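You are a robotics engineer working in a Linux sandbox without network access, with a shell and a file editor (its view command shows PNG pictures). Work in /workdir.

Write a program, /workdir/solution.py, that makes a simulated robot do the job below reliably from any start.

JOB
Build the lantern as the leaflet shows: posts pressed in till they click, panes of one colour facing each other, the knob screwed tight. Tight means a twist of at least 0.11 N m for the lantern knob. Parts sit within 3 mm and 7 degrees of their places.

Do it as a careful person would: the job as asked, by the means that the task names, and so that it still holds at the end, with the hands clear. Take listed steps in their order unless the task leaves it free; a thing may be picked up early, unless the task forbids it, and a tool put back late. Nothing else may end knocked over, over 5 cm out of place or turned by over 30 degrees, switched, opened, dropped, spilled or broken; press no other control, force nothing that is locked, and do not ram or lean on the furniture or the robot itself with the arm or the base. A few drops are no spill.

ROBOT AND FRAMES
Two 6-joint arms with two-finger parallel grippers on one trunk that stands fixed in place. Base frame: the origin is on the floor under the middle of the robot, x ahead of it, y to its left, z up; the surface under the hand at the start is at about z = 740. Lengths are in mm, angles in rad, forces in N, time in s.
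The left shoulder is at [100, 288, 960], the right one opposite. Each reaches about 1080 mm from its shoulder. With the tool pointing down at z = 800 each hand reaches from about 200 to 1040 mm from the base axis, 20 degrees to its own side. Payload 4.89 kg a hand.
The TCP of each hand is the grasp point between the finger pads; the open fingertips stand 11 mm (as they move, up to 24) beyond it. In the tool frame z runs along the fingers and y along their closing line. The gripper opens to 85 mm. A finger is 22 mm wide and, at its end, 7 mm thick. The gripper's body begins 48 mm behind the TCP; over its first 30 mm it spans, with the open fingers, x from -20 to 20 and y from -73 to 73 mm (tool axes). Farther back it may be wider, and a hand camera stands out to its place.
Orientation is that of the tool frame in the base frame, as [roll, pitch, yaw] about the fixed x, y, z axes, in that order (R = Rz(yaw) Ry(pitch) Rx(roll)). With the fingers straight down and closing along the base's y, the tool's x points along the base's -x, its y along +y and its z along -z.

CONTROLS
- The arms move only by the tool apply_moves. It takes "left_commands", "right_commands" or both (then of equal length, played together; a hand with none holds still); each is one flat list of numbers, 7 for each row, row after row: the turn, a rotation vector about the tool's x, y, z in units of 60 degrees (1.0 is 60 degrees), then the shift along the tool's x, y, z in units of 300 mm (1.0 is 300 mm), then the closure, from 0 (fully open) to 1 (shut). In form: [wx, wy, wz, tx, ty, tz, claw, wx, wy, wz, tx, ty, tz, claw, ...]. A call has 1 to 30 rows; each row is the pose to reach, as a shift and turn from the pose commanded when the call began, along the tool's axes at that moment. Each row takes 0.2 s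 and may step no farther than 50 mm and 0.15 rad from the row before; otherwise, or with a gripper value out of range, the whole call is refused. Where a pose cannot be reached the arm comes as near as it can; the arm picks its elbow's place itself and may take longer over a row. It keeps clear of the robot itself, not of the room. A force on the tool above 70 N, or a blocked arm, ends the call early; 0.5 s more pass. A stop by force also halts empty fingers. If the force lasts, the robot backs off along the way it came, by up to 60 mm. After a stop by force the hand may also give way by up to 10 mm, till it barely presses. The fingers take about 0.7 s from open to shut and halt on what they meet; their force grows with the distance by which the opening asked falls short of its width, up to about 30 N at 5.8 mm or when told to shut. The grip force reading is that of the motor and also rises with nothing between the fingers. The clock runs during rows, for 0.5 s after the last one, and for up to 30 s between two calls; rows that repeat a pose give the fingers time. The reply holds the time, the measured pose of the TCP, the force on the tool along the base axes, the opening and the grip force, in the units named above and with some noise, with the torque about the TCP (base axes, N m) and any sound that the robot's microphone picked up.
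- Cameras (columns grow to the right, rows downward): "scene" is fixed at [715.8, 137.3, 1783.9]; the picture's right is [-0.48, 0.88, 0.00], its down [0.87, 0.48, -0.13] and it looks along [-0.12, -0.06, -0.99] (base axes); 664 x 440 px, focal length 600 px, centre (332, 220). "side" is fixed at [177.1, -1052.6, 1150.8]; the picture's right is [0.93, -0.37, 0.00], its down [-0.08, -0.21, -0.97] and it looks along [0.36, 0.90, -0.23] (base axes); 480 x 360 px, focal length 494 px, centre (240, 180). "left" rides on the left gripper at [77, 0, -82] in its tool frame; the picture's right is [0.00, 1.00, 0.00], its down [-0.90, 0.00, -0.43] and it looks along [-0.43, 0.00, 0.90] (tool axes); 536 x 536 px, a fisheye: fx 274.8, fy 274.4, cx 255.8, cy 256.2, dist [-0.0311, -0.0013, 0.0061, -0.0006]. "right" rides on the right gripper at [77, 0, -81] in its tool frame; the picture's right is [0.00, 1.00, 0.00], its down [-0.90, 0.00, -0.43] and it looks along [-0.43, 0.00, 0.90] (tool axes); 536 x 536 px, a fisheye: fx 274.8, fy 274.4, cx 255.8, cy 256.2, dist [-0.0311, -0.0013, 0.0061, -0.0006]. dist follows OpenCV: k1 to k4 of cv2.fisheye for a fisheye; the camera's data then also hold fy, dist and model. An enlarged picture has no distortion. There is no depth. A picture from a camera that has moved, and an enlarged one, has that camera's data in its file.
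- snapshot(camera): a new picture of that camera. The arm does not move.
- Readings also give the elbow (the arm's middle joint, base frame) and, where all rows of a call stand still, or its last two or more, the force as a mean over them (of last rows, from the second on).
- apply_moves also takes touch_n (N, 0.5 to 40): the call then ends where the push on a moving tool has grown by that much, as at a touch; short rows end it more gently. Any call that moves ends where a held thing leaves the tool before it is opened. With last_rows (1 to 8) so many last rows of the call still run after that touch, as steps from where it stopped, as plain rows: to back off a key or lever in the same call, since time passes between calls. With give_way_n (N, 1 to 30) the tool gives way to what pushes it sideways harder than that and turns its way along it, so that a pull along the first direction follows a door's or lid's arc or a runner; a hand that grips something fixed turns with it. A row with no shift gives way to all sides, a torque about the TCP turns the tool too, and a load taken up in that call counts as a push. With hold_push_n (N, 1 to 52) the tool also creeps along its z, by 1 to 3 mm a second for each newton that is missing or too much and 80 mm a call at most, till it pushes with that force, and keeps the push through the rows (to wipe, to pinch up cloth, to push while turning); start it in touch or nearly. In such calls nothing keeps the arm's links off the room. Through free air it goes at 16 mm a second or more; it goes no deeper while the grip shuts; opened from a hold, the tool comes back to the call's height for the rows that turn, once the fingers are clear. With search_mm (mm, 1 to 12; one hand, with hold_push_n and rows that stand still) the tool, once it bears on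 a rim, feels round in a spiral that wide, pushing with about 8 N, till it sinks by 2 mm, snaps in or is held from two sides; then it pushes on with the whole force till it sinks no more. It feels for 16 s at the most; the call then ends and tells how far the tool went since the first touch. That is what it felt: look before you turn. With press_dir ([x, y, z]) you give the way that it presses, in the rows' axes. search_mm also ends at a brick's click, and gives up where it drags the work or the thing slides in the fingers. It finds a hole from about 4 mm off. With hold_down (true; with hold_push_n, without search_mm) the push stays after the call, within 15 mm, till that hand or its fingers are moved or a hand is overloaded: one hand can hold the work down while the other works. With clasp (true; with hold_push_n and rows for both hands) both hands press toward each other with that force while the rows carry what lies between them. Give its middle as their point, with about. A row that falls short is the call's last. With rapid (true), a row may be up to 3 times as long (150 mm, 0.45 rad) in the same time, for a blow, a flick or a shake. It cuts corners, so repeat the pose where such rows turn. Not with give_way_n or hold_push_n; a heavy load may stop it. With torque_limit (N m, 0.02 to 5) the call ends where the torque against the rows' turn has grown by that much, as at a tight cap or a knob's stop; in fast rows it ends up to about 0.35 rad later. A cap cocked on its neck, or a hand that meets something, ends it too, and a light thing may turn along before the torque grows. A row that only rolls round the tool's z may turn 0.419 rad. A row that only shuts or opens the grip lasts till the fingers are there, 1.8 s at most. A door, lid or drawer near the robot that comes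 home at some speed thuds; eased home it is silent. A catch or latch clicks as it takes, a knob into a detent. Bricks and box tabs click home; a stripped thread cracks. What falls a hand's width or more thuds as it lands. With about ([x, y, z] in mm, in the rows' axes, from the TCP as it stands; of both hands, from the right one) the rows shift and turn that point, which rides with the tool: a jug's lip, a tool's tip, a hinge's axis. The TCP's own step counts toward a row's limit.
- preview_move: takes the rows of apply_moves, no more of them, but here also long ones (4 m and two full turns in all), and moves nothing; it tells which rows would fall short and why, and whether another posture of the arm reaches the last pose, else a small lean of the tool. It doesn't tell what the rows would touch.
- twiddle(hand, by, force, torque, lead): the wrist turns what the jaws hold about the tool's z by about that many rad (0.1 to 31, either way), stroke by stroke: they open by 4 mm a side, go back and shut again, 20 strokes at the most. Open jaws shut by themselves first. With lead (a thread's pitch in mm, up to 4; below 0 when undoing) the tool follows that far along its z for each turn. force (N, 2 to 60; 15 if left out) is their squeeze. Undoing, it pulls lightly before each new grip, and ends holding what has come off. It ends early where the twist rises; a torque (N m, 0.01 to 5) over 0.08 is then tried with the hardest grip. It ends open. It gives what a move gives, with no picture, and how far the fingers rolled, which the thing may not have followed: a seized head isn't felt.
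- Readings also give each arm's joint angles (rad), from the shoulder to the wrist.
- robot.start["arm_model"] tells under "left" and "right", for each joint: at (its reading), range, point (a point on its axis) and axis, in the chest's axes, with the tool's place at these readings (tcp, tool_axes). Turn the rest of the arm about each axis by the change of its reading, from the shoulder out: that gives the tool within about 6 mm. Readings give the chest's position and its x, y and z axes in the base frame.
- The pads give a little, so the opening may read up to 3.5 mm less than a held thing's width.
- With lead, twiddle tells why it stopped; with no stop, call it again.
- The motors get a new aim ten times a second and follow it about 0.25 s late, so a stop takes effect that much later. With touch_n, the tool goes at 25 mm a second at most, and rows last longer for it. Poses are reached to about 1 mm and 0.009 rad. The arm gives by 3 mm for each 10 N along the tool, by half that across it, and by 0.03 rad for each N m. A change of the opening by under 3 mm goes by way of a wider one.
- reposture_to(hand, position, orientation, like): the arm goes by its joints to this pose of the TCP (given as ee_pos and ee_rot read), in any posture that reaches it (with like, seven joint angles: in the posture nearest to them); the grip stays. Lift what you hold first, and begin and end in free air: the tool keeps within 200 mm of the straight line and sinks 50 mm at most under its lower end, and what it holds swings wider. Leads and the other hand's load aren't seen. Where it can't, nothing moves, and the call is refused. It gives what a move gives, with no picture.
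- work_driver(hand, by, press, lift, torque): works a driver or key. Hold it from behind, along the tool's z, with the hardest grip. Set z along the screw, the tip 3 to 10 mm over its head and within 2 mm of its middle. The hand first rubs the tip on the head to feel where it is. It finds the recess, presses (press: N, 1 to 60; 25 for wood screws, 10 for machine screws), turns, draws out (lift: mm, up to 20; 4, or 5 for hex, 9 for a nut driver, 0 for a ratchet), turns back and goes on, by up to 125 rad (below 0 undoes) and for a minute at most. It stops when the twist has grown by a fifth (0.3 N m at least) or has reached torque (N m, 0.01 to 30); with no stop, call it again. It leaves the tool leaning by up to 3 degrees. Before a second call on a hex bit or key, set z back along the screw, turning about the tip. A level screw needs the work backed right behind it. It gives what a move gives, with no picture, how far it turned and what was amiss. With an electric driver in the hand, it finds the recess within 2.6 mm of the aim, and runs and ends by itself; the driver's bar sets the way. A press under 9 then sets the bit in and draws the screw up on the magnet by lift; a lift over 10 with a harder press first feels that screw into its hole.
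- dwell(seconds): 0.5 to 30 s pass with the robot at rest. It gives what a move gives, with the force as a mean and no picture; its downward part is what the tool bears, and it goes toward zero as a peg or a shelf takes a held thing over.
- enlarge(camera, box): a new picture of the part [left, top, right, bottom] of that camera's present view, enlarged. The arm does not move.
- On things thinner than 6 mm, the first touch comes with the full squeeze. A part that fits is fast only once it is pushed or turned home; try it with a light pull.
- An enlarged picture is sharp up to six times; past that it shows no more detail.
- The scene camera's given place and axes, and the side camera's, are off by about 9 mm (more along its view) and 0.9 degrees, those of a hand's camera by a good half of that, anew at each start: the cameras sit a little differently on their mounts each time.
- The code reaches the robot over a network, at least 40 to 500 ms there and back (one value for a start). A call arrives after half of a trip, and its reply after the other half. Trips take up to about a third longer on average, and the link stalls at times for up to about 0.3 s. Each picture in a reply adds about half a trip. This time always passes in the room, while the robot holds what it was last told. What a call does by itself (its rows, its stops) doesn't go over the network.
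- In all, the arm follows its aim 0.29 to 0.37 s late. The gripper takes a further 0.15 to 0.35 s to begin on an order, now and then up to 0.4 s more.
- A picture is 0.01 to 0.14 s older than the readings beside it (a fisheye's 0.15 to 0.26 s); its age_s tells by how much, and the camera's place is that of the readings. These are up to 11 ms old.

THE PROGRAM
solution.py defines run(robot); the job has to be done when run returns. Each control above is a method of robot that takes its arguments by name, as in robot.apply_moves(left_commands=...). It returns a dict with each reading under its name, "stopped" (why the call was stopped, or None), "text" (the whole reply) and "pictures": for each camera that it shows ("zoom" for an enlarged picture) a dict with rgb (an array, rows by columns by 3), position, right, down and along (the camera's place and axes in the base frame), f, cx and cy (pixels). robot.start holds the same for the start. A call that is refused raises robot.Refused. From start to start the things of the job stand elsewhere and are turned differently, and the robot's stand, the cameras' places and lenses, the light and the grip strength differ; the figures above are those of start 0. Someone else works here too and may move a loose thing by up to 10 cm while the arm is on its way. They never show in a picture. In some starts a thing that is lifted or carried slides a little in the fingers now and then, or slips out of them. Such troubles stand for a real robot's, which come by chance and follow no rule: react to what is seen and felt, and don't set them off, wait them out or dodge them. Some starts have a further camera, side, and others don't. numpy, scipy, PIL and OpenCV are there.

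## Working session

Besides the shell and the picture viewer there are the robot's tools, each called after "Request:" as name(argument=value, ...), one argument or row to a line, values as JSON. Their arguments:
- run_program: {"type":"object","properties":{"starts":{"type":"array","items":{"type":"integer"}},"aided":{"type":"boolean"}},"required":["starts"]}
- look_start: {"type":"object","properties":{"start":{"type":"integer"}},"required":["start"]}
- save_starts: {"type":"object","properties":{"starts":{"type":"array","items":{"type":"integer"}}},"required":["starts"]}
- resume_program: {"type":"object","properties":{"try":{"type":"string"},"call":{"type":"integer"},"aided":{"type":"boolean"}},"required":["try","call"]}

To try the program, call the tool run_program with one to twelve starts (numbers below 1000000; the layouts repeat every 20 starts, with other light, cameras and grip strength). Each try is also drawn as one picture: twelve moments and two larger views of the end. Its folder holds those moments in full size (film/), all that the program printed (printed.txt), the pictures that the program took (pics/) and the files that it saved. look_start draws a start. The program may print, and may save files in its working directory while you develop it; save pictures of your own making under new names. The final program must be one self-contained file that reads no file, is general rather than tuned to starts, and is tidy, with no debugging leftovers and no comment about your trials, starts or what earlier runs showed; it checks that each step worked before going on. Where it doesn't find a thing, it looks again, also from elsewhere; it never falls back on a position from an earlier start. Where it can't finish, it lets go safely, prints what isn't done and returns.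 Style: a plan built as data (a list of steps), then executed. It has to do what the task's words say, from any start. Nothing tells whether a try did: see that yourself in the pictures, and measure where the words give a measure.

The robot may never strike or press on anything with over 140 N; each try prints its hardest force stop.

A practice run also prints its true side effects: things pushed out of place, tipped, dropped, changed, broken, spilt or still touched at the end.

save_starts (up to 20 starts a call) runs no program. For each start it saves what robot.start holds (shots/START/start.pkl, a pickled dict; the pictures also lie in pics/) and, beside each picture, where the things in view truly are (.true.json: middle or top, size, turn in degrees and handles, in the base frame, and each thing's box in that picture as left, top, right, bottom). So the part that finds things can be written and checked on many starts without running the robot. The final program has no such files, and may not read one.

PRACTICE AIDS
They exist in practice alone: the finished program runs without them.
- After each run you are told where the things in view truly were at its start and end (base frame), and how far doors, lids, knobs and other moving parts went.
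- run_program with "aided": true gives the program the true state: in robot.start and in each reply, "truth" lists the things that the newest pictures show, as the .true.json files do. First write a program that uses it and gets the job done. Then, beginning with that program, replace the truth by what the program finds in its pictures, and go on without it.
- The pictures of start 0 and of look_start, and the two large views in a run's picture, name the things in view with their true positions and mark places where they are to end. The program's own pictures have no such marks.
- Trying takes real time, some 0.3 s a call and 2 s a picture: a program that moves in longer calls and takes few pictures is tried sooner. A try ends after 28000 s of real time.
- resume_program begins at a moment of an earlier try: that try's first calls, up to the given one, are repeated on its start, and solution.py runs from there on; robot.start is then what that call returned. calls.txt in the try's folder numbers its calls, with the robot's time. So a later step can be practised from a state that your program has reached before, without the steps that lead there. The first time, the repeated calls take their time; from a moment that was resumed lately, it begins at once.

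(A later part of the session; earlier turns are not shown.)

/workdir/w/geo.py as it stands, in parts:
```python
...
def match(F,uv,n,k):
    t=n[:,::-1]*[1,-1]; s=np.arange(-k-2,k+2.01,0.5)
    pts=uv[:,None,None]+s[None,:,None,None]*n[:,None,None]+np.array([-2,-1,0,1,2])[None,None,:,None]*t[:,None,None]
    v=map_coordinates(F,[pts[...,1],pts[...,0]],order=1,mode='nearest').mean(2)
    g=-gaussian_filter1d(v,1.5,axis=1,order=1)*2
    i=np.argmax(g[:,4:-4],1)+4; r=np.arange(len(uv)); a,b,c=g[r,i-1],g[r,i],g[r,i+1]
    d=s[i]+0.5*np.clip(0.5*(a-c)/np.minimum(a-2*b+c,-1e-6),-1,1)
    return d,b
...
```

```bash
cd /workdir; cat w/geo.py; cat runs/007_start11/solution.py
```

```text
import numpy as np, cv2, pickle
from scipy.spatial.transform import Rotation as Rot
from scipy.optimize import least_squares
from scipy.ndimage import map_coordinates, gaussian_filter1d
def rz(a): return Rot.from_rotvec([0,0,a]).as_matrix()
class V:
    def __init__(s,pic):
        s.pic=pic; s.rgb=pic['rgb'].astype(np.float32); s.p=np.array(pic['position'],float)
        A=np.array([pic['right'],pic['down'],pic['along']]); u,_,vt=np.linalg.svd(A); s.A=u@vt
        r,g,b=s.rgb.transpose(2,0,1)
        s.F={'warm':(r-b),'dark':-(r+g+b)/3,'noblue':-b}
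    def pose(s,c): return s.p+s.A.T@c[:3],Rot.from_rotvec(c[3:6]).as_matrix()@s.A
    def proj(s,P,c):
        p,A=s.pose(c); d=(P-p)@A.T
        return d[:,:2]/d[:,2:]*s.pic['f']+[s.pic['cx'],s.pic['cy']]
    def ray(s,uv,c):
        p,A=s.pose(c); d=np.array([(uv[0]-s.pic['cx'])/s.pic['f'],(uv[1]-s.pic['cy'])/s.pic['f'],1])@A
        return p,d/np.linalg.norm(d)
    def hit(s,uv,z,c):
        p,d=s.ray(uv,c); return p+d*(z-p[2])/d[2]
def match(F,uv,n,k):
    t=n[:,::-1]*[1,-1]; s=np.arange(-k-2,k+2.01,0.5)
    pts=uv[:,None,None]+s[None,:,None,None]*n[:,None,None]+np.array([-2,-1,0,1,2])[None,None,:,None]*t[:,None,None]
    v=map_coordinates(F,[pts[...,1],pts[...,0]],order=1,mode='nearest').mean(2)
    g=-gaussian_filter1d(v,1.5,axis=1,order=1)*2
    i=np.argmax(g[:,4:-4],1)+4; r=np.arange(len(uv)); a,b,c=g[r,i-1],g[r,i],g[r,i+1]
    d=s[i]+0.5*np.clip(0.5*(a-c)/np.minimum(a-2*b+c,-1e-6),-1,1)
    return d,b
def square(h,z,n=20,c=(0,0),fr=0.9):
    P=[];N=[];T=[]
    for k in range(4):
        R=rz(k*np.pi/2)
        for t in np.linspace(-fr,fr,n): P.append(R@[h,t*h,z]+[*c,0]);N.append(R@[1,0,0]);T.append(R@[0,1,0])
    return np.array(P),np.array(N),np.array(T)
def circle(r,z,n=48,c=(0,0)):
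    a=np.arange(n)*2*np.pi/n; N=np.c_[np.cos(a),np.sin(a),0*a]
    return N*r+[*c,z],N,np.c_[-np.sin(a),np.cos(a),0*a]
def normals(v,P,N,T,c):
    uv=v.proj(P,c); t=v.proj(P+T*.1,c)-uv; t/=np.linalg.norm(t,axis=1)[:,None]; n=t[:,::-1]*[1,-1]
    n*=np.sign(((v.proj(P+N*.1,c)-uv)*n).sum(1))[:,None]
    return uv,n
def calib(views,x0,verbose=True):
    x=np.r_[np.zeros(6),x0]
    def world(x):
        P,N,T=square(x[10],0); R=rz(x[9]); return P@R.T+x[6:9],N@R.T,T@R.T
    for k in (25,12,6,3,3):
        M=[]
        for v in views:
            P,N,T=world(x); uv,n=normals(v,P,N,T,x[:6]); d,g=match(v.F['warm'],uv,n,k)
            ok=(((v.p-P)*N).sum(1)<-8)&(g>3)
            M.append((v,ok,uv+d[:,None]*n,n))
        def res(x,split=False):
            P=world(x)[0]; r=[((v.proj(P,x[:6])-q)*n).sum(1)[ok] for v,ok,q,n in M]
            return r if split else np.concatenate(r)
        o=least_squares(res,x,loss='soft_l1',f_scale=max(.3,k/10),x_scale=[1,1,1,.003,.003,.003,1,1,1,.01,1]); x=o.x
    if verbose:
        print('corr',x[:3].round(2),np.degrees(x[3:6]).round(3),'base',x[6:9].round(2),np.degrees(x[9]).round(2),'half',x[10].round(2))
        print('rms',[(len(r),round(float(np.sqrt(np.mean(r**2))),2)) for r in res(x,True)])
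        print('sd',(np.sqrt(np.diag(np.linalg.inv(o.jac.T@o.jac)))*.3).round(4))
    return x
if __name__=='__main__':
    D=pickle.load(open('runs/004_start0/views.pkl','rb')); C={}
    for hand in('right','left'):
        vs=[V(d[2]) for d in D if d[0]==hand and d[1]=='base']
        x=calib(vs,[663,15,766,np.radians(-5),65]); C[hand]=x
        calib([vs[i] for i in (0,2,3,4,6,7)],[663,15,766,np.radians(-5),65])
        calib([vs[i] for i in (1,2,3,5,6,7)],[663,15,766,np.radians(-5),65])
    pickle.dump(C,open('w/cal0.pkl','wb'))
import numpy as np, time, pickle
from scipy.spatial.transform import Rotation as Rot
DOWN=np.diag([-1.,1,-1])
def rz(a): return Rot.from_rotvec([0,0,a]).as_matrix()
def ry(a): return Rot.from_rotvec([0,a,0]).as_matrix()
def rx(a): return Rot.from_rotvec([a,0,0]).as_matrix()
def down(yaw): return rz(yaw)@DOWN
class Arm:
    def __init__(s,robot,hand):
        s.r=robot; s.h=hand; s.claw=0.; s.last=robot.start; s.upd(robot.start)
    def upd(s,r):
        s.last=r
        s.p=np.array(r[s.h+'_ee_pos'],float); s.R=Rot.from_euler('xyz',r[s.h+'_ee_rot']).as_matrix()
        s.w=r[s.h+'_gripper_width']; s.f=np.array(r[s.h+'_wrist_force']); s.tq=np.array(r[s.h+'_ft_torque']); s.g=r[s.h+'_finger_force']
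        return r
    def call(s,rows,**k):
        return s.upd(s.r.apply_moves(**{s.h+'_commands':[float(x) for r in rows for x in r]},**k))
    def move(s,p,R=None,step=40,claw=None,hold=0,**k):
        if claw is not None: s.claw=claw
        R=s.R if R is None else R
        d=s.R.T@(np.array(p,float)-s.p); w=Rot.from_matrix(s.R.T@R).as_rotvec()
        n=int(max(1,np.ceil(np.linalg.norm(d)/step),np.ceil(np.linalg.norm(w)/0.14)))
        if n+hold>30:
            s.move(s.p+(np.array(p)-s.p)/2,s.R@Rot.from_rotvec(w/2).as_matrix(),step,**k)
            return s.move(p,R,step,hold=hold,**k)
        rows=[[*(w*i/n/(np.pi/3)),*(d*i/n/300),s.claw] for i in range(1,n+1)]
        rows+=[rows[-1]]*hold
        return s.call(rows,**k)
    def grip(s,claw):
        s.claw=claw
        return s.call([[0,0,0,0,0,0,claw]])
    def st(s,tag=''):
        e=Rot.from_matrix(s.R@DOWN.T).as_rotvec()
        print(tag,'t',s.last['t'],'p',s.p.round(1),'rot',np.degrees(e).round(2),'w',s.w,'g',s.g,'F',s.f,'T',s.tq,'stop',s.last['stopped'])
def truth(r):
    return r['truth']['things'] if isinstance(r['truth'],dict) else r['truth']
import cv2
def fproj(pic,P):
    d=np.atleast_2d(P)-pic['position']
    x,y,z=d@pic['right'],d@pic['down'],d@pic['along']
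    r=np.hypot(x,y)+1e-9; th=np.arctan2(r,z); k=pic['dist']
    td=th*(1+k[0]*th**2+k[1]*th**4+k[2]*th**6+k[3]*th**8)
    return np.c_[pic['cx']+pic['f']*td*x/r,pic['cy']+pic['fy']*td*y/r]
def campic(A):
    s=A.r.start; p=dict(s['pictures'][A.h])
    R0=Rot.from_euler('xyz',s[A.h+'_ee_rot']).as_matrix(); p0=np.array(s[A.h+'_ee_pos'])
    M=A.R@R0.T
    p['position']=A.p+M@(p['position']-p0)
    for k in ('right','down','along'): p[k]=M@p[k]
    return p
def zoom(A,c,half):
    c=np.array(c,float)
    P=c+np.array([[i,j,k] for i in(-1,1) for j in(-1,1) for k in(-1,1)])*half
    uv=fproj(campic(A),P); lo=uv.min(0); hi=uv.max(0); m=(lo+hi)/2; b=max(hi-lo)/2
    box=[int(max(0,m[0]-b)),int(max(0,m[1]-b)),int(min(536,m[0]+b)),int(min(536,m[1]+b))]
    return A.r.enlarge(camera=A.h,box=box)['pictures']['zoom']
def aim(p,h,yaw=0,tilt=0,roll=0,off=0.25):
    R=rz(yaw)@ry(tilt)@rx(roll)@DOWN
    cp=np.array([77,0,-81.]); ax=ry(off)@np.array([-0.43,0,0.903])
    return np.array(p)-R@(cp+ax*h),R
class Arm2(Arm):
    def __init__(s,robot,hand):
        Arm.__init__(s,robot,hand); s.pc=s.p.copy(); s.Rc=s.R.copy()
    def move(s,p,R=None,step=45,claw=None,hold=0,**k):
        if claw is not None: s.claw=claw
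        R=s.Rc if R is None else R; p=np.array(p,float)
        d=s.Rc.T@(p-s.pc); w=Rot.from_matrix(s.Rc.T@R).as_rotvec()
        n=int(max(1,np.ceil(np.linalg.norm(d)/step),np.ceil(np.linalg.norm(w)/0.14)))
        if n+hold>30:
            s.move(s.pc+(p-s.pc)/2,s.Rc@Rot.from_rotvec(w/2).as_matrix(),step,**k)
            if s.last['stopped']: return s.last
            return s.move(p,R,step,hold=hold,**k)
        rows=[[*(w*i/n/(np.pi/3)),*(d*i/n/300),s.claw] for i in range(1,n+1)]
        rows+=[rows[-1]]*hold
        r=s.call(rows,**k)
        if r['stopped'] or 'give_way_n' in k or 'hold_push_n' in k:
            s.pc=s.p.copy(); s.Rc=R if np.linalg.norm(w)<.02 else s.R.copy()
        else:
            s.pc=p; s.Rc=R@Rot.from_rotvec(.15*Rot.from_matrix(R.T@s.R).as_rotvec()).as_matrix()
        return r
    def fine(s,p,R,pt=0,n=3):
        p=np.array(p,float); s.move(p+[0,0,2],R); want=p+R@[0,0,pt]
        for i in range(n):
            e=s.p+s.R@[0,0,pt]-want
            if np.hypot(*e[:2])<.45: break
            s.move(s.pc-[e[0]*.8,e[1]*.8,.7])
def near(a,period,ref=0): return ref+(a-ref+period/2)%period-period/2
def run(robot):
    out=[]
    L,Rr=Arm2(robot,'left'),Arm2(robot,'right')
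    S={'T':truth(robot.start)}
    def g(n): return [(np.array(t['centre'][:2]),np.radians(t['yaw']),t) for t in S['T'] if t['name']==n]
    def watch(A,tag):
        if 'truth' not in A.last: return
        T=truth(A.last)
        for t in T:
            o=[u for u in S['T'] if u['name']==t['name']]
            if not o or 'vane' in t['name']: continue
            u=min(o,key=lambda u:np.linalg.norm(np.subtract(u['centre'],t['centre'])))
            d=np.linalg.norm(np.subtract(u['centre'],t['centre']))
            rel=A.R.T@(t['centre']-A.p)
            if np.linalg.norm(rel)<65 and A.g>5: print('     held',tag,t['name'],rel.round(1),'tilt',t['tilt'],'dyaw',round(near(t['yaw']-np.degrees(np.arctan2(A.R[1,1],A.R[0,1])),90),1))
            elif d>1.8: print('     MOVED',tag,A.last['t'],t['name'],u['centre'],'->',t['centre'],u['yaw'],t['yaw'],'tilt',t['tilt'],'hand',A.p)
        names={t['name'] for t in T}
        S['T']=T+[u for u in S['T'] if u['name'] not in names]
    def snap(A,name):
        r=robot.snapshot(camera=A.h); out.append((A.h,name,r['pictures'][A.h],A.p,A.R,A.w,r.get('truth')))
    def snd(A,tag):
        x=[l[:110] for l in A.last['text'].split('\n') if not l.startswith(('left_','right_','chest','t:','left j','right j'))]
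        print(tag,A.last['t'],A.p,'w',A.w,'F',A.f,x or ''); watch(A,tag)
    def pick(A,name,get,z,w,zs=1000):
        xy,yaw=get(); R=down(yaw)
        A.move([*A.pc[:2],max(A.pc[2],zs)]); A.move([*xy,zs],R,claw=1-w/85); watch(A,'above')
        xy,yaw=get(); R=down(yaw)
        A.fine(np.r_[xy,z+45],R); watch(A,'pre')
        if np.linalg.norm(get()[0]-xy)>2: return pick(A,name,get,z,w,zs)
        A.move([*A.pc[:2],z],step=20); watch(A,'at')
        A.grip(1); snd(A,name+' grip')
        A.move([*A.pc[:2],z+30],step=10); watch(A,'lift'); A.move([*xy,zs],R); snd(A,name+' up')
        if A.w<1.5: snap(A,'lost'); raise StopIteration
    def bp(x,y):
        B,by,_=g('lantern base')[0]; by=near(by,np.pi/2)
        return B+rz(by)[:2,:2]@[x,y],by
    def put(A,name,loc,z,dyaw,above,f,w,pt=0,zs=1000,rel=True,**k):
        xy,by=bp(*loc); R=down(by+dyaw); A.move([*xy,zs],R); snd(A,name+' carried')
        if A.w<1.5: snap(A,'lost'); raise StopIteration
        xy,by=bp(*loc); R=down(by+dyaw)
        A.fine(np.r_[xy,z+above],R,pt); watch(A,'over'); snap(A,name+' over')
        A.move([*A.pc[:2],z-3],step=5,touch_n=f,**k); snd(A,name+' down (want %.1f)'%z)
        if A.p[2]>z+3:
            A.move([*A.pc[:2],z-3],step=5,touch_n=f*1.5,give_way_n=2); snd(A,name+' again')
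            if A.p[2]>z+3 and rel: raise StopIteration
        if rel: release(A,name,w,zs)
    def release(A,name,w,zs=1000):
        A.grip(1-w/85); A.move([*A.pc[:2],zs]); snd(A,name+' open')
    def use(xy):
        A,O=(L,Rr) if xy[1]>0 else (Rr,L)
        if abs(O.pc[1])<440: O.move([480,450 if O is L else -450,1050],DOWN)
        return A
    def job():
        A=use(g('candle dish')[0][0])
        pick(A,'dish',lambda:(g('candle dish')[0][0],0),768,66); put(A,'dish',(0,0),768+26,0,10,6,62)
        A=use(g('beeswax candle')[0][0])
        pick(A,'candle',lambda:(g('beeswax candle')[0][0],0),787,60); put(A,'candle',(0,0),787+26+4,0,16,6,55)
        A=use([0,1])
        def free(n,per,ref):
            c=[t for k in n for t in g(k) if t[2]['foot_top_z'][0]<750]; t=min(c,key=lambda t:t[0][0]); return t[0],near(t[1],per,ref)
        for (sx,sy) in ((1,-1),(-1,-1),(1,1),(-1,1)):
            pick(A,'post',lambda:free(['lantern post'],np.pi/2,0),845,34)
            put(A,'post',(48*sx,48*sy),845+9,0,13,12,34,pt=98)
        for n,(sx,sy) in zip(['orange pane']*2+['green pane']*2,((0,-1),(0,1),(1,0),(-1,0))):
            pick(A,'pane',lambda:free([n],np.pi,-1.3),833,22)
            put(A,'pane',(48*sx,48*sy),833+21,-(np.pi/2 if sx else 0),103,9,15,pt=88)
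        A=use([0,-1])
        def fr():
            xy,yaw,_=g('lantern frame')[0]; yaw=near(yaw,np.pi/2); return xy+rz(yaw)[:2,:2]@[0,-47.75],yaw
        pick(A,'frame',fr,764.5,52)
        put(A,'frame',(0,-47.75),764.5+126,0,12,8,50)
        pick(A,'hood',lambda:(g('lantern hood')[0][0],near(g('lantern hood')[0][1],np.pi/2)),792,50)
        put(A,'hood',(0,0),792+139-8,0,12,8,50)
        pick(A,'knob',lambda:(g('lantern knob')[0][0],0),772.5,45,zs=1020)
        put(A,'knob',(0,0),772.5+139-8+46,0,15,4,50,zs=1020,rel=False)
        for k in range(4):
            A.upd(robot.twiddle(hand=A.h,by=25,lead=1.0,torque=0.16)); snd(A,'twiddle'); print(A.tq)
            if A.last['stopped']: break
        A.pc,A.Rc=A.p,A.R
        release(A,'knob',50,1050)
    try: job()
    except StopIteration: print('GAVE UP')
    pickle.dump(out,open('views.pkl','wb'))
```

View /workdir/start0/pics/000_scene.png

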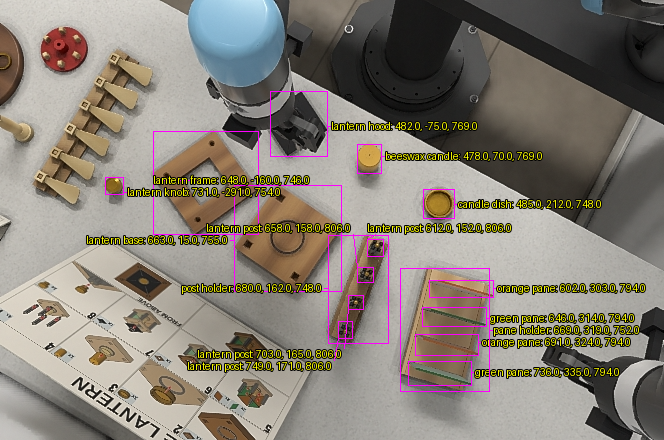

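```bash
cd /workdir; cat w/cat.py; python3 w/cat.py w/a.png 2 shots/0/pics/000_right.png shots/0/pics/000_left.png shots/5/pics/000_right.png shots/5/pics/000_left.png; python3 -c "
import json
for t in json.load(open('shots/0/pics/000_scene.true.json'))['things']: print(t)
"; ls runs/007_start11 runs/007_start11/film
```

```text
import sys, cv2, numpy as np
out=sys.argv[1]; n=int(sys.argv[2]); fs=sys.argv[3:]
ims=[cv2.imread(f) for f in fs]
h=max(i.shape[0] for i in ims); w=max(i.shape[1] for i in ims)
o=[]
for f,i in zip(fs,ims):
    c=np.zeros((h,w,3),np.uint8); c[:i.shape[0],:i.shape[1]]=i
    cv2.putText(c,f.split('/')[-1][:-4],(4,14),0,0.5,(0,0,255),1); o.append(c)
while len(o)%n: o.append(o[0]*0)
cv2.imwrite(out,np.vstack([np.hstack(o[k:k+n]) for k in range(0,len(o),n)]))
{'name': 'lantern base', 'centre': [663.0, 15.0, 755.0], 'size': [130.0, 130.0, 31.0], 'yaw': -5.0, 'tilt': 0, 'foot_top_z': [740.0, 771.0], 'box': [234, 185, 341, 291]}
{'name': 'candle dish', 'centre': [485.0, 212.0, 748.0], 'size': [50.0, 50.0, 16.0], 'yaw': -102.0, 'tilt': 0, 'foot_top_z': [740.0, 756.0], 'box': [423, 189, 454, 218]}
{'name': 'beeswax candle', 'centre': [478.0, 70.0, 769.0], 'size': [40.0, 40.0, 59.0], 'yaw': -143.0, 'tilt': 0, 'foot_top_z': [740.0, 799.0], 'box': [357, 144, 381, 173]}
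{'name': 'orange pane', 'centre': [602.0, 303.0, 794.0], 'size': [87.0, 3.0, 98.0], 'yaw': -77.0, 'tilt': 0, 'foot_top_z': [745.0, 843.0], 'box': [429, 280, 493, 297]}
{'name': 'orange pane', 'centre': [691.0, 324.0, 794.0], 'size': [87.0, 3.0, 98.0], 'yaw': -77.0, 'tilt': 0, 'foot_top_z': [745.0, 843.0], 'box': [415, 334, 478, 355]}
{'name': 'green pane', 'centre': [646.0, 314.0, 794.0], 'size': [87.0, 3.0, 98.0], 'yaw': -77.0, 'tilt': 0, 'foot_top_z': [745.0, 843.0], 'box': [422, 307, 486, 326]}
{'name': 'green pane', 'centre': [736.0, 335.0, 794.0], 'size': [87.0, 3.0, 98.0], 'yaw': -77.0, 'tilt': 0, 'foot_top_z': [745.0, 843.0], 'box': [408, 361, 471, 385]}
{'name': 'lantern frame', 'centre': [648.0, -160.0, 746.0], 'size': [130.0, 130.0, 13.0], 'yaw': -25.0, 'tilt': 0, 'foot_top_z': [740.0, 753.0], 'box': [153, 131, 258, 234]}
{'name': 'lantern hood', 'centre': [482.0, -75.0, 769.0], 'size': [84.0, 84.0, 58.0], 'yaw': 62.0, 'tilt': 0, 'foot_top_z': [740.0, 798.0], 'box': [270, 91, 327, 156]}
{'name': 'lantern post', 'centre': [612.0, 152.0, 806.0], 'size': [16.0, 16.0, 119.0], 'yaw': -82.0, 'tilt': 0, 'foot_top_z': [747.0, 866.0], 'box': [367, 239, 383, 256]}
{'name': 'lantern post', 'centre': [658.0, 158.0, 806.0], 'size': [16.0, 16.0, 119.0], 'yaw': -82.0, 'tilt': 0, 'foot_top_z': [747.0, 866.0], 'box': [357, 267, 373, 282]}
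{'name': 'lantern post', 'centre': [703.0, 165.0, 806.0], 'size': [16.0, 16.0, 119.0], 'yaw': -82.0, 'tilt': 0, 'foot_top_z': [747.0, 866.0], 'box': [348, 295, 363, 309]}
{'name': 'lantern post', 'centre': [749.0, 171.0, 806.0], 'size': [16.0, 16.0, 119.0], 'yaw': -82.0, 'tilt': 0, 'foot_top_z': [747.0, 866.0], 'box': [338, 321, 352, 338]}
{'name': 'lantern knob', 'centre': [731.0, -291.0, 754.0], 'size': [27.0, 27.0, 28.0], 'yaw': 136.0, 'tilt': 0, 'foot_top_z': [740.0, 768.0], 'box': [105, 177, 123, 194]}
{'name': 'pane holder', 'centre': [669.0, 319.0, 752.0], 'size': [180.0, 104.0, 25.0], 'yaw': 13.0, 'tilt': 0, 'foot_top_z': [740.0, 765.0], 'box': [400, 268, 489, 391]}
{'name': 'post holder', 'centre': [680.0, 162.0, 748.0], 'size': [180.0, 44.0, 17.0], 'yaw': 8.0, 'tilt': 0, 'foot_top_z': [740.0, 757.0], 'box': [328, 235, 388, 343]}
runs/007_start11:
calls.txt
film
film.png
pics
printed.txt
solution.py
views.pkl

runs/007_start11/film:
00_0s.png
01_21s.png
02_49s.png
03_67s.png
04_90s.png
05_116s.png
06_146s.png
07_181s.png
08_228s.png
09_271s.png
10_333s.png
11_512s.png
```

View /workdir/w/a.png

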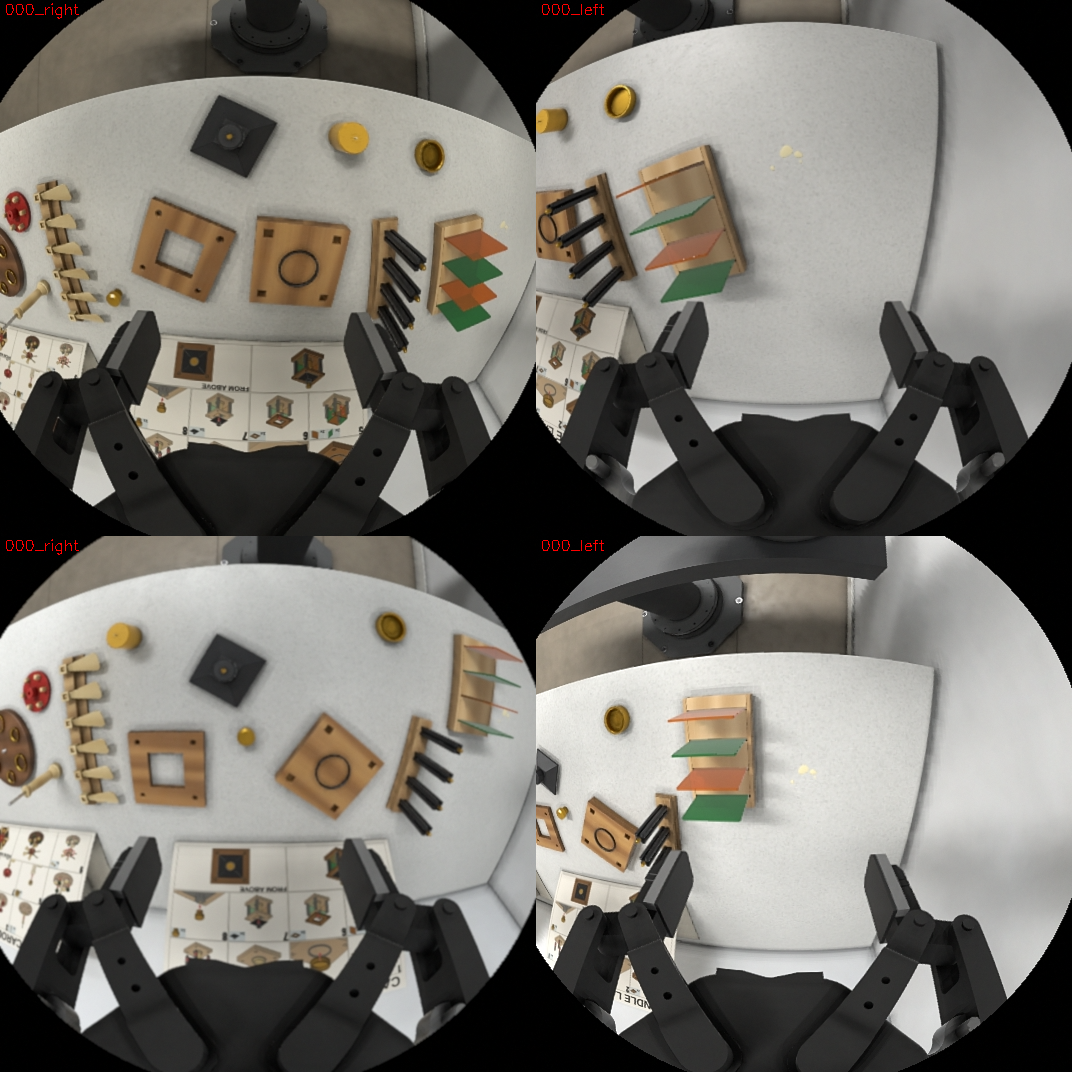

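```bash
cd /workdir; python3 - <<'E'
import re,glob
for s in range(12):
    L=open(f'runs/007_start{s}/printed.txt').read().split('\n')
    out=[];last=None;name=None
    for l in L:
        m=re.match(r'\s+held (.*?) ((?:candle|beeswax|lantern|orange|green|post|pane) \w+) \[(.*?)\] tilt (\S+) dyaw (\S+)',l)
        if not m: continue
        tag,n,v,t,y=m.groups(); v=[float(x) for x in v.split()]
        if 'grip' in tag: last=v; name=n; ly=float(y); continue
        if n!=name or last is None or 'down' in tag or 'again' in tag or 'twid' in tag: continue
        d=[round(a-b,1) for a,b in zip(v,last)]
        if max(map(abs,d))>1.6 or float(t)>1: out.append(f'{n}/{tag.split()[-1]} {d} t{t} y{float(y)-ly:.0f}'); last=v
    print(s,out)
E
```

```text
0 ['lantern post/lift [46.0, 0.3, -0.7] t0 y0', 'lantern post/lift [45.5, -1.0, -0.3] t0 y0', 'lantern post/lift [46.9, 0.6, -0.6] t0 y0']
1 ['beeswax candle/carried [-0.3, 0.9, 3.8] t0 y1']
2 ['beeswax candle/lift [-0.5, -0.8, 16.4] t2 y-2', 'beeswax candle/up [-0.7, 0.5, -0.6] t2 y-2', 'beeswax candle/carried [-0.1, 0.0, 0.7] t2 y-6', 'beeswax candle/over [0.3, 0.0, 0.0] t2 y-6']
3 []
4 ['lantern post/lift [46.6, 0.2, 19.4] t1 y0', 'lantern post/over [0.1, -0.2, -1.7] t0 y0']
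5 ['lantern post/lift [45.7, -0.4, -0.8] t0 y0', 'lantern post/lift [46.1, -0.6, -0.5] t0 y0']
6 ['lantern post/lift [45.3, -0.6, -0.3] t0 y0', 'lantern post/lift [46.5, -0.2, -0.3] t0 y0']
7 ['lantern post/lift [46.4, -0.3, -0.9] t0 y0', 'lantern post/lift [45.4, -1.4, -0.4] t0 y-1', 'lantern post/lift [45.9, 0.2, -0.9] t0 y0']
8 ['lantern post/lift [45.9, 0.1, -0.2] t0 y0', 'lantern post/lift [45.8, -0.4, -0.9] t0 y0', 'lantern post/lift [45.8, -0.2, -1.1] t0 y0', 'lantern hood/up [0.6, 0.1, 2.5] t0 y5']
9 ['lantern post/lift [45.6, 0.4, -0.7] t0 y0', 'lantern post/lift [45.7, 1.1, -0.3] t0 y1', 'lantern post/lift [45.6, 0.1, 0.0] t0 y0']
10 ['lantern post/lift [45.5, 0.1, -1.0] t0 y0', 'lantern post/lift [45.1, 0.4, 1.8] t0 y0']
11 ['lantern post/lift [45.8, -0.2, -0.8] t0 y0', 'lantern post/lift [46.1, 1.3, -0.3] t0 y0', 'lantern post/lift [45.5, -0.5, -1.1] t0 y0']
```

```bash
cd /workdir; python3 - <<'E'
import pickle
for r in ('004_start0','005_start0'):
    D=pickle.load(open(f'runs/{r}/views.pkl','rb')); print(r,[(i,d[0][0],d[1]) for i,d in enumerate(D)])
E
python3 - <<'E'
import json,glob
names={}
for f in glob.glob('shots/*/pics/*.true.json'):
    for t in json.load(open(f))['things']: names.setdefault(t['name'],set()).add(tuple(t['size']))
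print(names)
E
```

```text
004_start0 [(0, 'r', 'base'), (1, 'r', 'base'), (2, 'r', 'base'), (3, 'r', 'base'), (4, 'r', 'base'), (5, 'r', 'base'), (6, 'r', 'base'), (7, 'r', 'base'), (8, 'r', 'fish'), (9, 'r', 'lantern frame'), (10, 'r', 'lantern frame'), (11, 'r', 'lantern frame'), (12, 'r', 'lantern hood'), (13, 'r', 'lantern hood'), (14, 'r', 'lantern knob'), (15, 'r', 'lantern knob'), (16, 'r', 'beeswax candle'), (17, 'r', 'beeswax candle'), (18, 'l', 'base'), (19, 'l', 'base'), (20, 'l', 'base'), (21, 'l', 'base'), (22, 'l', 'base'), (23, 'l', 'base'), (24, 'l', 'base'), (25, 'l', 'base'), (26, 'l', 'fish'), (27, 'l', 'lantern post'), (28, 'l', 'lantern post'), (29, 'l', 'lantern post'), (30, 'l', 'lantern post'), (31, 'l', 'lantern post'), (32, 'l', 'orange pane'), (33, 'l', 'orange pane'), (34, 'l', 'candle dish'), (35, 'l', 'candle dish')]
005_start0 [(0, 'l', 'dish held'), (1, 'l', 'dish over'), (2, 'l', 'candle held'), (3, 'l', 'candle over'), (4, 'l', 'post held'), (5, 'l', 'post held'), (6, 'l', 'post over'), (7, 'l', 'post held'), (8, 'l', 'post held'), (9, 'l', 'post over'), (10, 'l', 'post held'), (11, 'l', 'post held'), (12, 'l', 'post over'), (13, 'l', 'post held'), (14, 'l', 'post held'), (15, 'l', 'post over'), (16, 'l', 'pane held'), (17, 'l', 'pane over'), (18, 'l', 'pane held'), (19, 'l', 'pane over'), (20, 'l', 'pane held'), (21, 'l', 'pane over'), (22, 'l', 'pane held'), (23, 'l', 'pane over'), (24, 'l', 'open top'), (25, 'r', 'frame held'), (26, 'r', 'frame over'), (27, 'r', 'hood held'), (28, 'r', 'hood over'), (29, 'r', 'hood on'), (30, 'r', 'knob held'), (31, 'r', 'knob over')]
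{'lantern base': {(130.0, 130.0, 31.0)}, 'candle dish': {(50.0, 50.0, 16.0)}, 'beeswax candle': {(40.0, 40.0, 59.0)}, 'orange pane': {(87.0, 3.0, 98.0)}, 'green pane': {(87.0, 3.0, 98.0)}, 'lantern frame': {(130.0, 130.0, 13.0)}, 'lantern hood': {(84.0, 84.0, 58.0)}, 'lantern post': {(16.0, 16.0, 119.0)}, 'lantern knob': {(27.0, 27.0, 28.0)}, 'pane holder': {(180.0, 104.0, 25.0)}, 'carousel vane': {(80.0, 30.0, 17.0)}, 'lantern leaflet': {(420.0, 193.0, 265.0)}, 'post holder': {(180.0, 44.0, 17.0)}}
```

```bash
cd /workdir; python3 - <<'E'
import pickle,cv2,numpy as np
D=pickle.load(open('runs/004_start0/views.pkl','rb'))
ims=[]
for i in (0,9,12,14,16,34,27,29,32):
    p=D[i][2]; im=cv2.resize(p['rgb'][...,::-1],(400,400),interpolation=cv2.INTER_AREA); cv2.putText(im,str(i),(5,15),0,.5,(0,0,255)); ims.append(im)
cv2.imwrite('w/a.png',np.vstack([np.hstack(ims[k:k+3]) for k in (0,3,6)]))
import sys; sys.path.insert(0,'w')
from explib import fproj
ims=[]
for s in range(20):
    S=pickle.load(open(f'shots/{s}/start.pkl','rb')); p=S['pictures']['scene']; ims.append(cv2.resize(p['rgb'][...,::-1],(332,220),interpolation=cv2.INTER_AREA))
cv2.imwrite('w/b.png',np.vstack([np.hstack(ims[k:k+4]) for k in range(0,20,4)]))
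E
```

```text
(no output)
```

View /workdir/w/a.png

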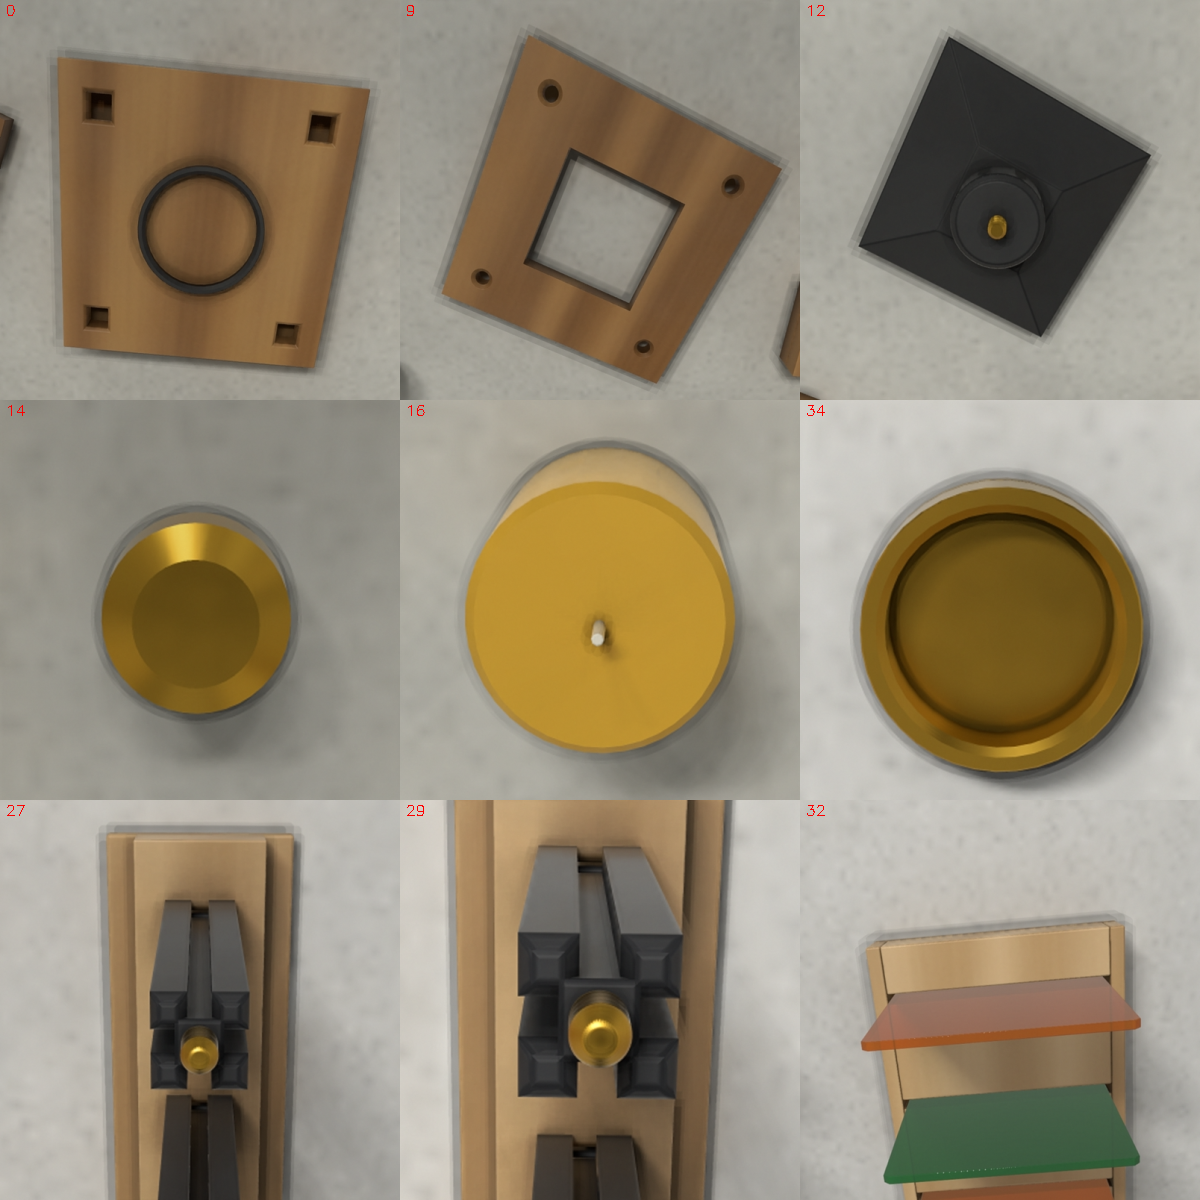

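View /workdir/w/b.png

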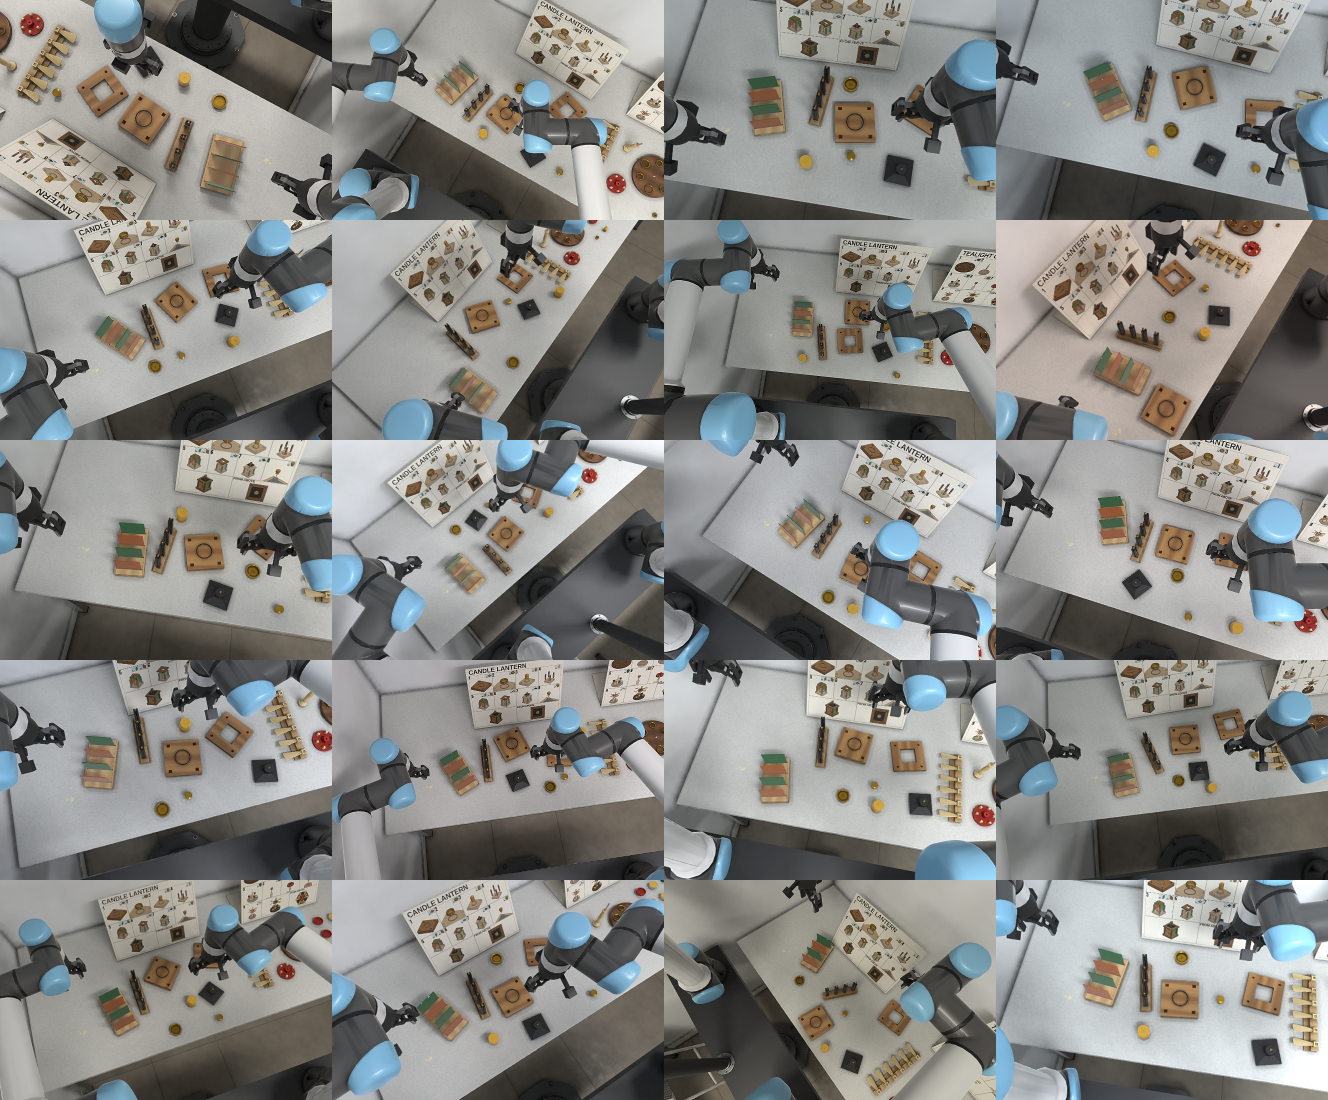

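```bash
cd /workdir; df -h . | tail -1; ls runs/004_start0/pics | head -8; cat runs/004_start0/pics/$(ls runs/004_start0/pics | grep zoom.json | head -1); head -5 runs/007_start11/calls.txt | cut -c1-200; python3 - <<'E'
import pickle,json,glob,numpy as np
for s in range(20):
    S=pickle.load(open(f'shots/{s}/start.pkl','rb')); T={}
    for f in glob.glob(f'shots/{s}/pics/*.true.json'):
        for t in json.load(open(f))['things']: T[t['name']]=t
    c=lambda n:tuple(int(v) for v in T[n]['centre'][:2])
    print(s,'L',np.round(S['left_ee_pos']).astype(int),'R',np.round(S['right_ee_pos']).astype(int),'base',c('lantern base'),'rack',c('pane holder'),'leaf',c('lantern leaflet') if 'lantern leaflet' in T else None,T.get('lantern leaflet',{}).get('yaw'),'knob',c('lantern knob'),'dish',c('candle dish'))
print(json.dumps(S['arm_model']['left'])[:900])
E
```

```text
/dev/vda        252G  1.8G   80G   3% /
000_left.json
000_left.png
000_right.json
000_right.png
000_scene.json
000_scene.png
000_side.json
000_side.png
{"position": [612.2, 15.5, 1019.5], "right": [0.001, 1.0, -0.0017], "down": [0.9027, -0.0001, 0.4302], "along": [0.4302, -0.002, -0.9027], "f": 720.7, "cx": 270.6, "cy": 487.1, "age_s": 0.157}1 1.6 s apply_moves
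2 3.2 s apply_moves
3 5.0 s apply_moves
4 6.0 s apply_moves
5 7.1 s apply_moves
0 L [ 644  457 1005] R [ 559  -46 1028] base (663, 15) rack (669, 319) leaf None None knob (731, -291) dish (485, 212)
1 L [ 479  452 1050] R [ 560   20 1030] base (598, 111) rack (612, 380) leaf None None knob (486, -216) dish (741, 114)
2 L [ 501  403 1005] R [ 617  -99 1038] base (668, 35) rack (677, 329) leaf None None knob (557, 33) dish (804, 66)
3 L [ 588  539 1041] R [ 554  -88 1091] base (729, 74) rack (653, 366) leaf None None knob (497, -178) dish (564, 122)
4 L [ 501  398 1071] R [ 578 -146 1040] base (690, -14) rack (621, 262) leaf None None knob (466, 50) dish (462, 166)
5 L [ 418  421 1069] R [ 554  -88 1071] base (627, 36) rack (452, 318) leaf (876, -28) -90.0 knob (575, -99) dish (385, 124)
6 L [ 674  375 1044] R [ 551 -101 1007] base (654, -55) rack (584, 233) leaf None None knob (341, -281) dish (595, -212)Traceback (most recent call last):
  File "<stdin>", line 7, in <module>
  File "<stdin>", line 6, in <lambda>
KeyError: 'pane holder'
```

```bash
cd /workdir; python3 - <<'E'
import pickle,json,glob,numpy as np
ALL={}
for s in range(20):
    S=pickle.load(open(f'shots/{s}/start.pkl','rb')); T={}
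    for f in glob.glob(f'shots/{s}/pics/*.true.json'):
        for t in json.load(open(f))['things']: T[t['name']]=t
    c=lambda n:tuple(int(v) for v in T[n]['centre'][:2]) if n in T else None
    if s>6: print(s,'L',np.round(S['left_ee_pos']).astype(int),'R',np.round(S['right_ee_pos']).astype(int),'base',c('lantern base'),'rack',c('pane holder'),'leaf',c('lantern leaflet'),T.get('lantern leaflet',{}).get('yaw'),'knob',c('lantern knob'),'dish',c('candle dish'))
E
ls runs/004_start0/pics | sed -n 9,14p
```

```text
7 L [ 507  462 1055] R [ 557  -57 1081] base (339, 250) rack None leaf (831, -8) -89.0 knob (477, -248) dish (530, -56)
8 L [ 518  474 1038] R [ 550 -107 1012] base (633, 23) rack (596, 280) leaf None None knob (467, -247) dish (590, -157)
9 L [ 574  435 1085] R [ 560   16 1063] base (511, 41) rack (490, 321) leaf None None knob (682, 13) dish (693, 220)
10 L [ 705  325 1033] R [ 550 -109 1033] base (571, -90) rack (605, 217) leaf None None knob (766, -11) dish (407, -37)
11 L [ 553  483 1003] R [ 546 -126 1088] base (653, 43) rack (669, 309) leaf None None knob (397, -82) dish (534, -1)
12 L [ 518  306 1048] R [ 547 -122 1023] base (478, -74) rack (533, 216) leaf (800, -128) -88.0 knob (340, -58) dish (316, 42)
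13 L [ 547  410 1017] R [ 552  -98 1050] base (732, -1) rack (624, 261) leaf None None knob (539, -214) dish (504, -141)
14 L [ 601  365 1068] R [ 597 -165 1067] base (612, -79) rack None leaf (823, -61) -89.0 knob (453, -182) dish (392, -69)
15 L [ 596  480 1028] R [ 548 -115 1046] base (709, 23) rack (576, 321) leaf None None knob (595, -284) dish (521, 77)
16 L [ 670  354 1069] R [ 549 -113 1078] base (736, -7) rack (617, 234) leaf None None knob (453, -170) dish (467, 25)
17 L [ 628  324 1084] R [ 550 -108 1022] base (628, -55) rack (700, 228) leaf None None knob (465, -351) dish (814, -93)
18 L [ 590  272 1083] R [ 646 -265 1091] base (343, -87) rack (565, 208) leaf None None knob (486, -139) dish (402, 145)
19 L [551 453 988] R [ 547 -123 1051] base (481, 7) rack (516, 276) leaf (806, -25) -90.0 knob (499, -133) dish (647, 22)
002_zoom.json
002_zoom.png
003_zoom.json
003_zoom.png
006_zoom.json
006_zoom.png
```

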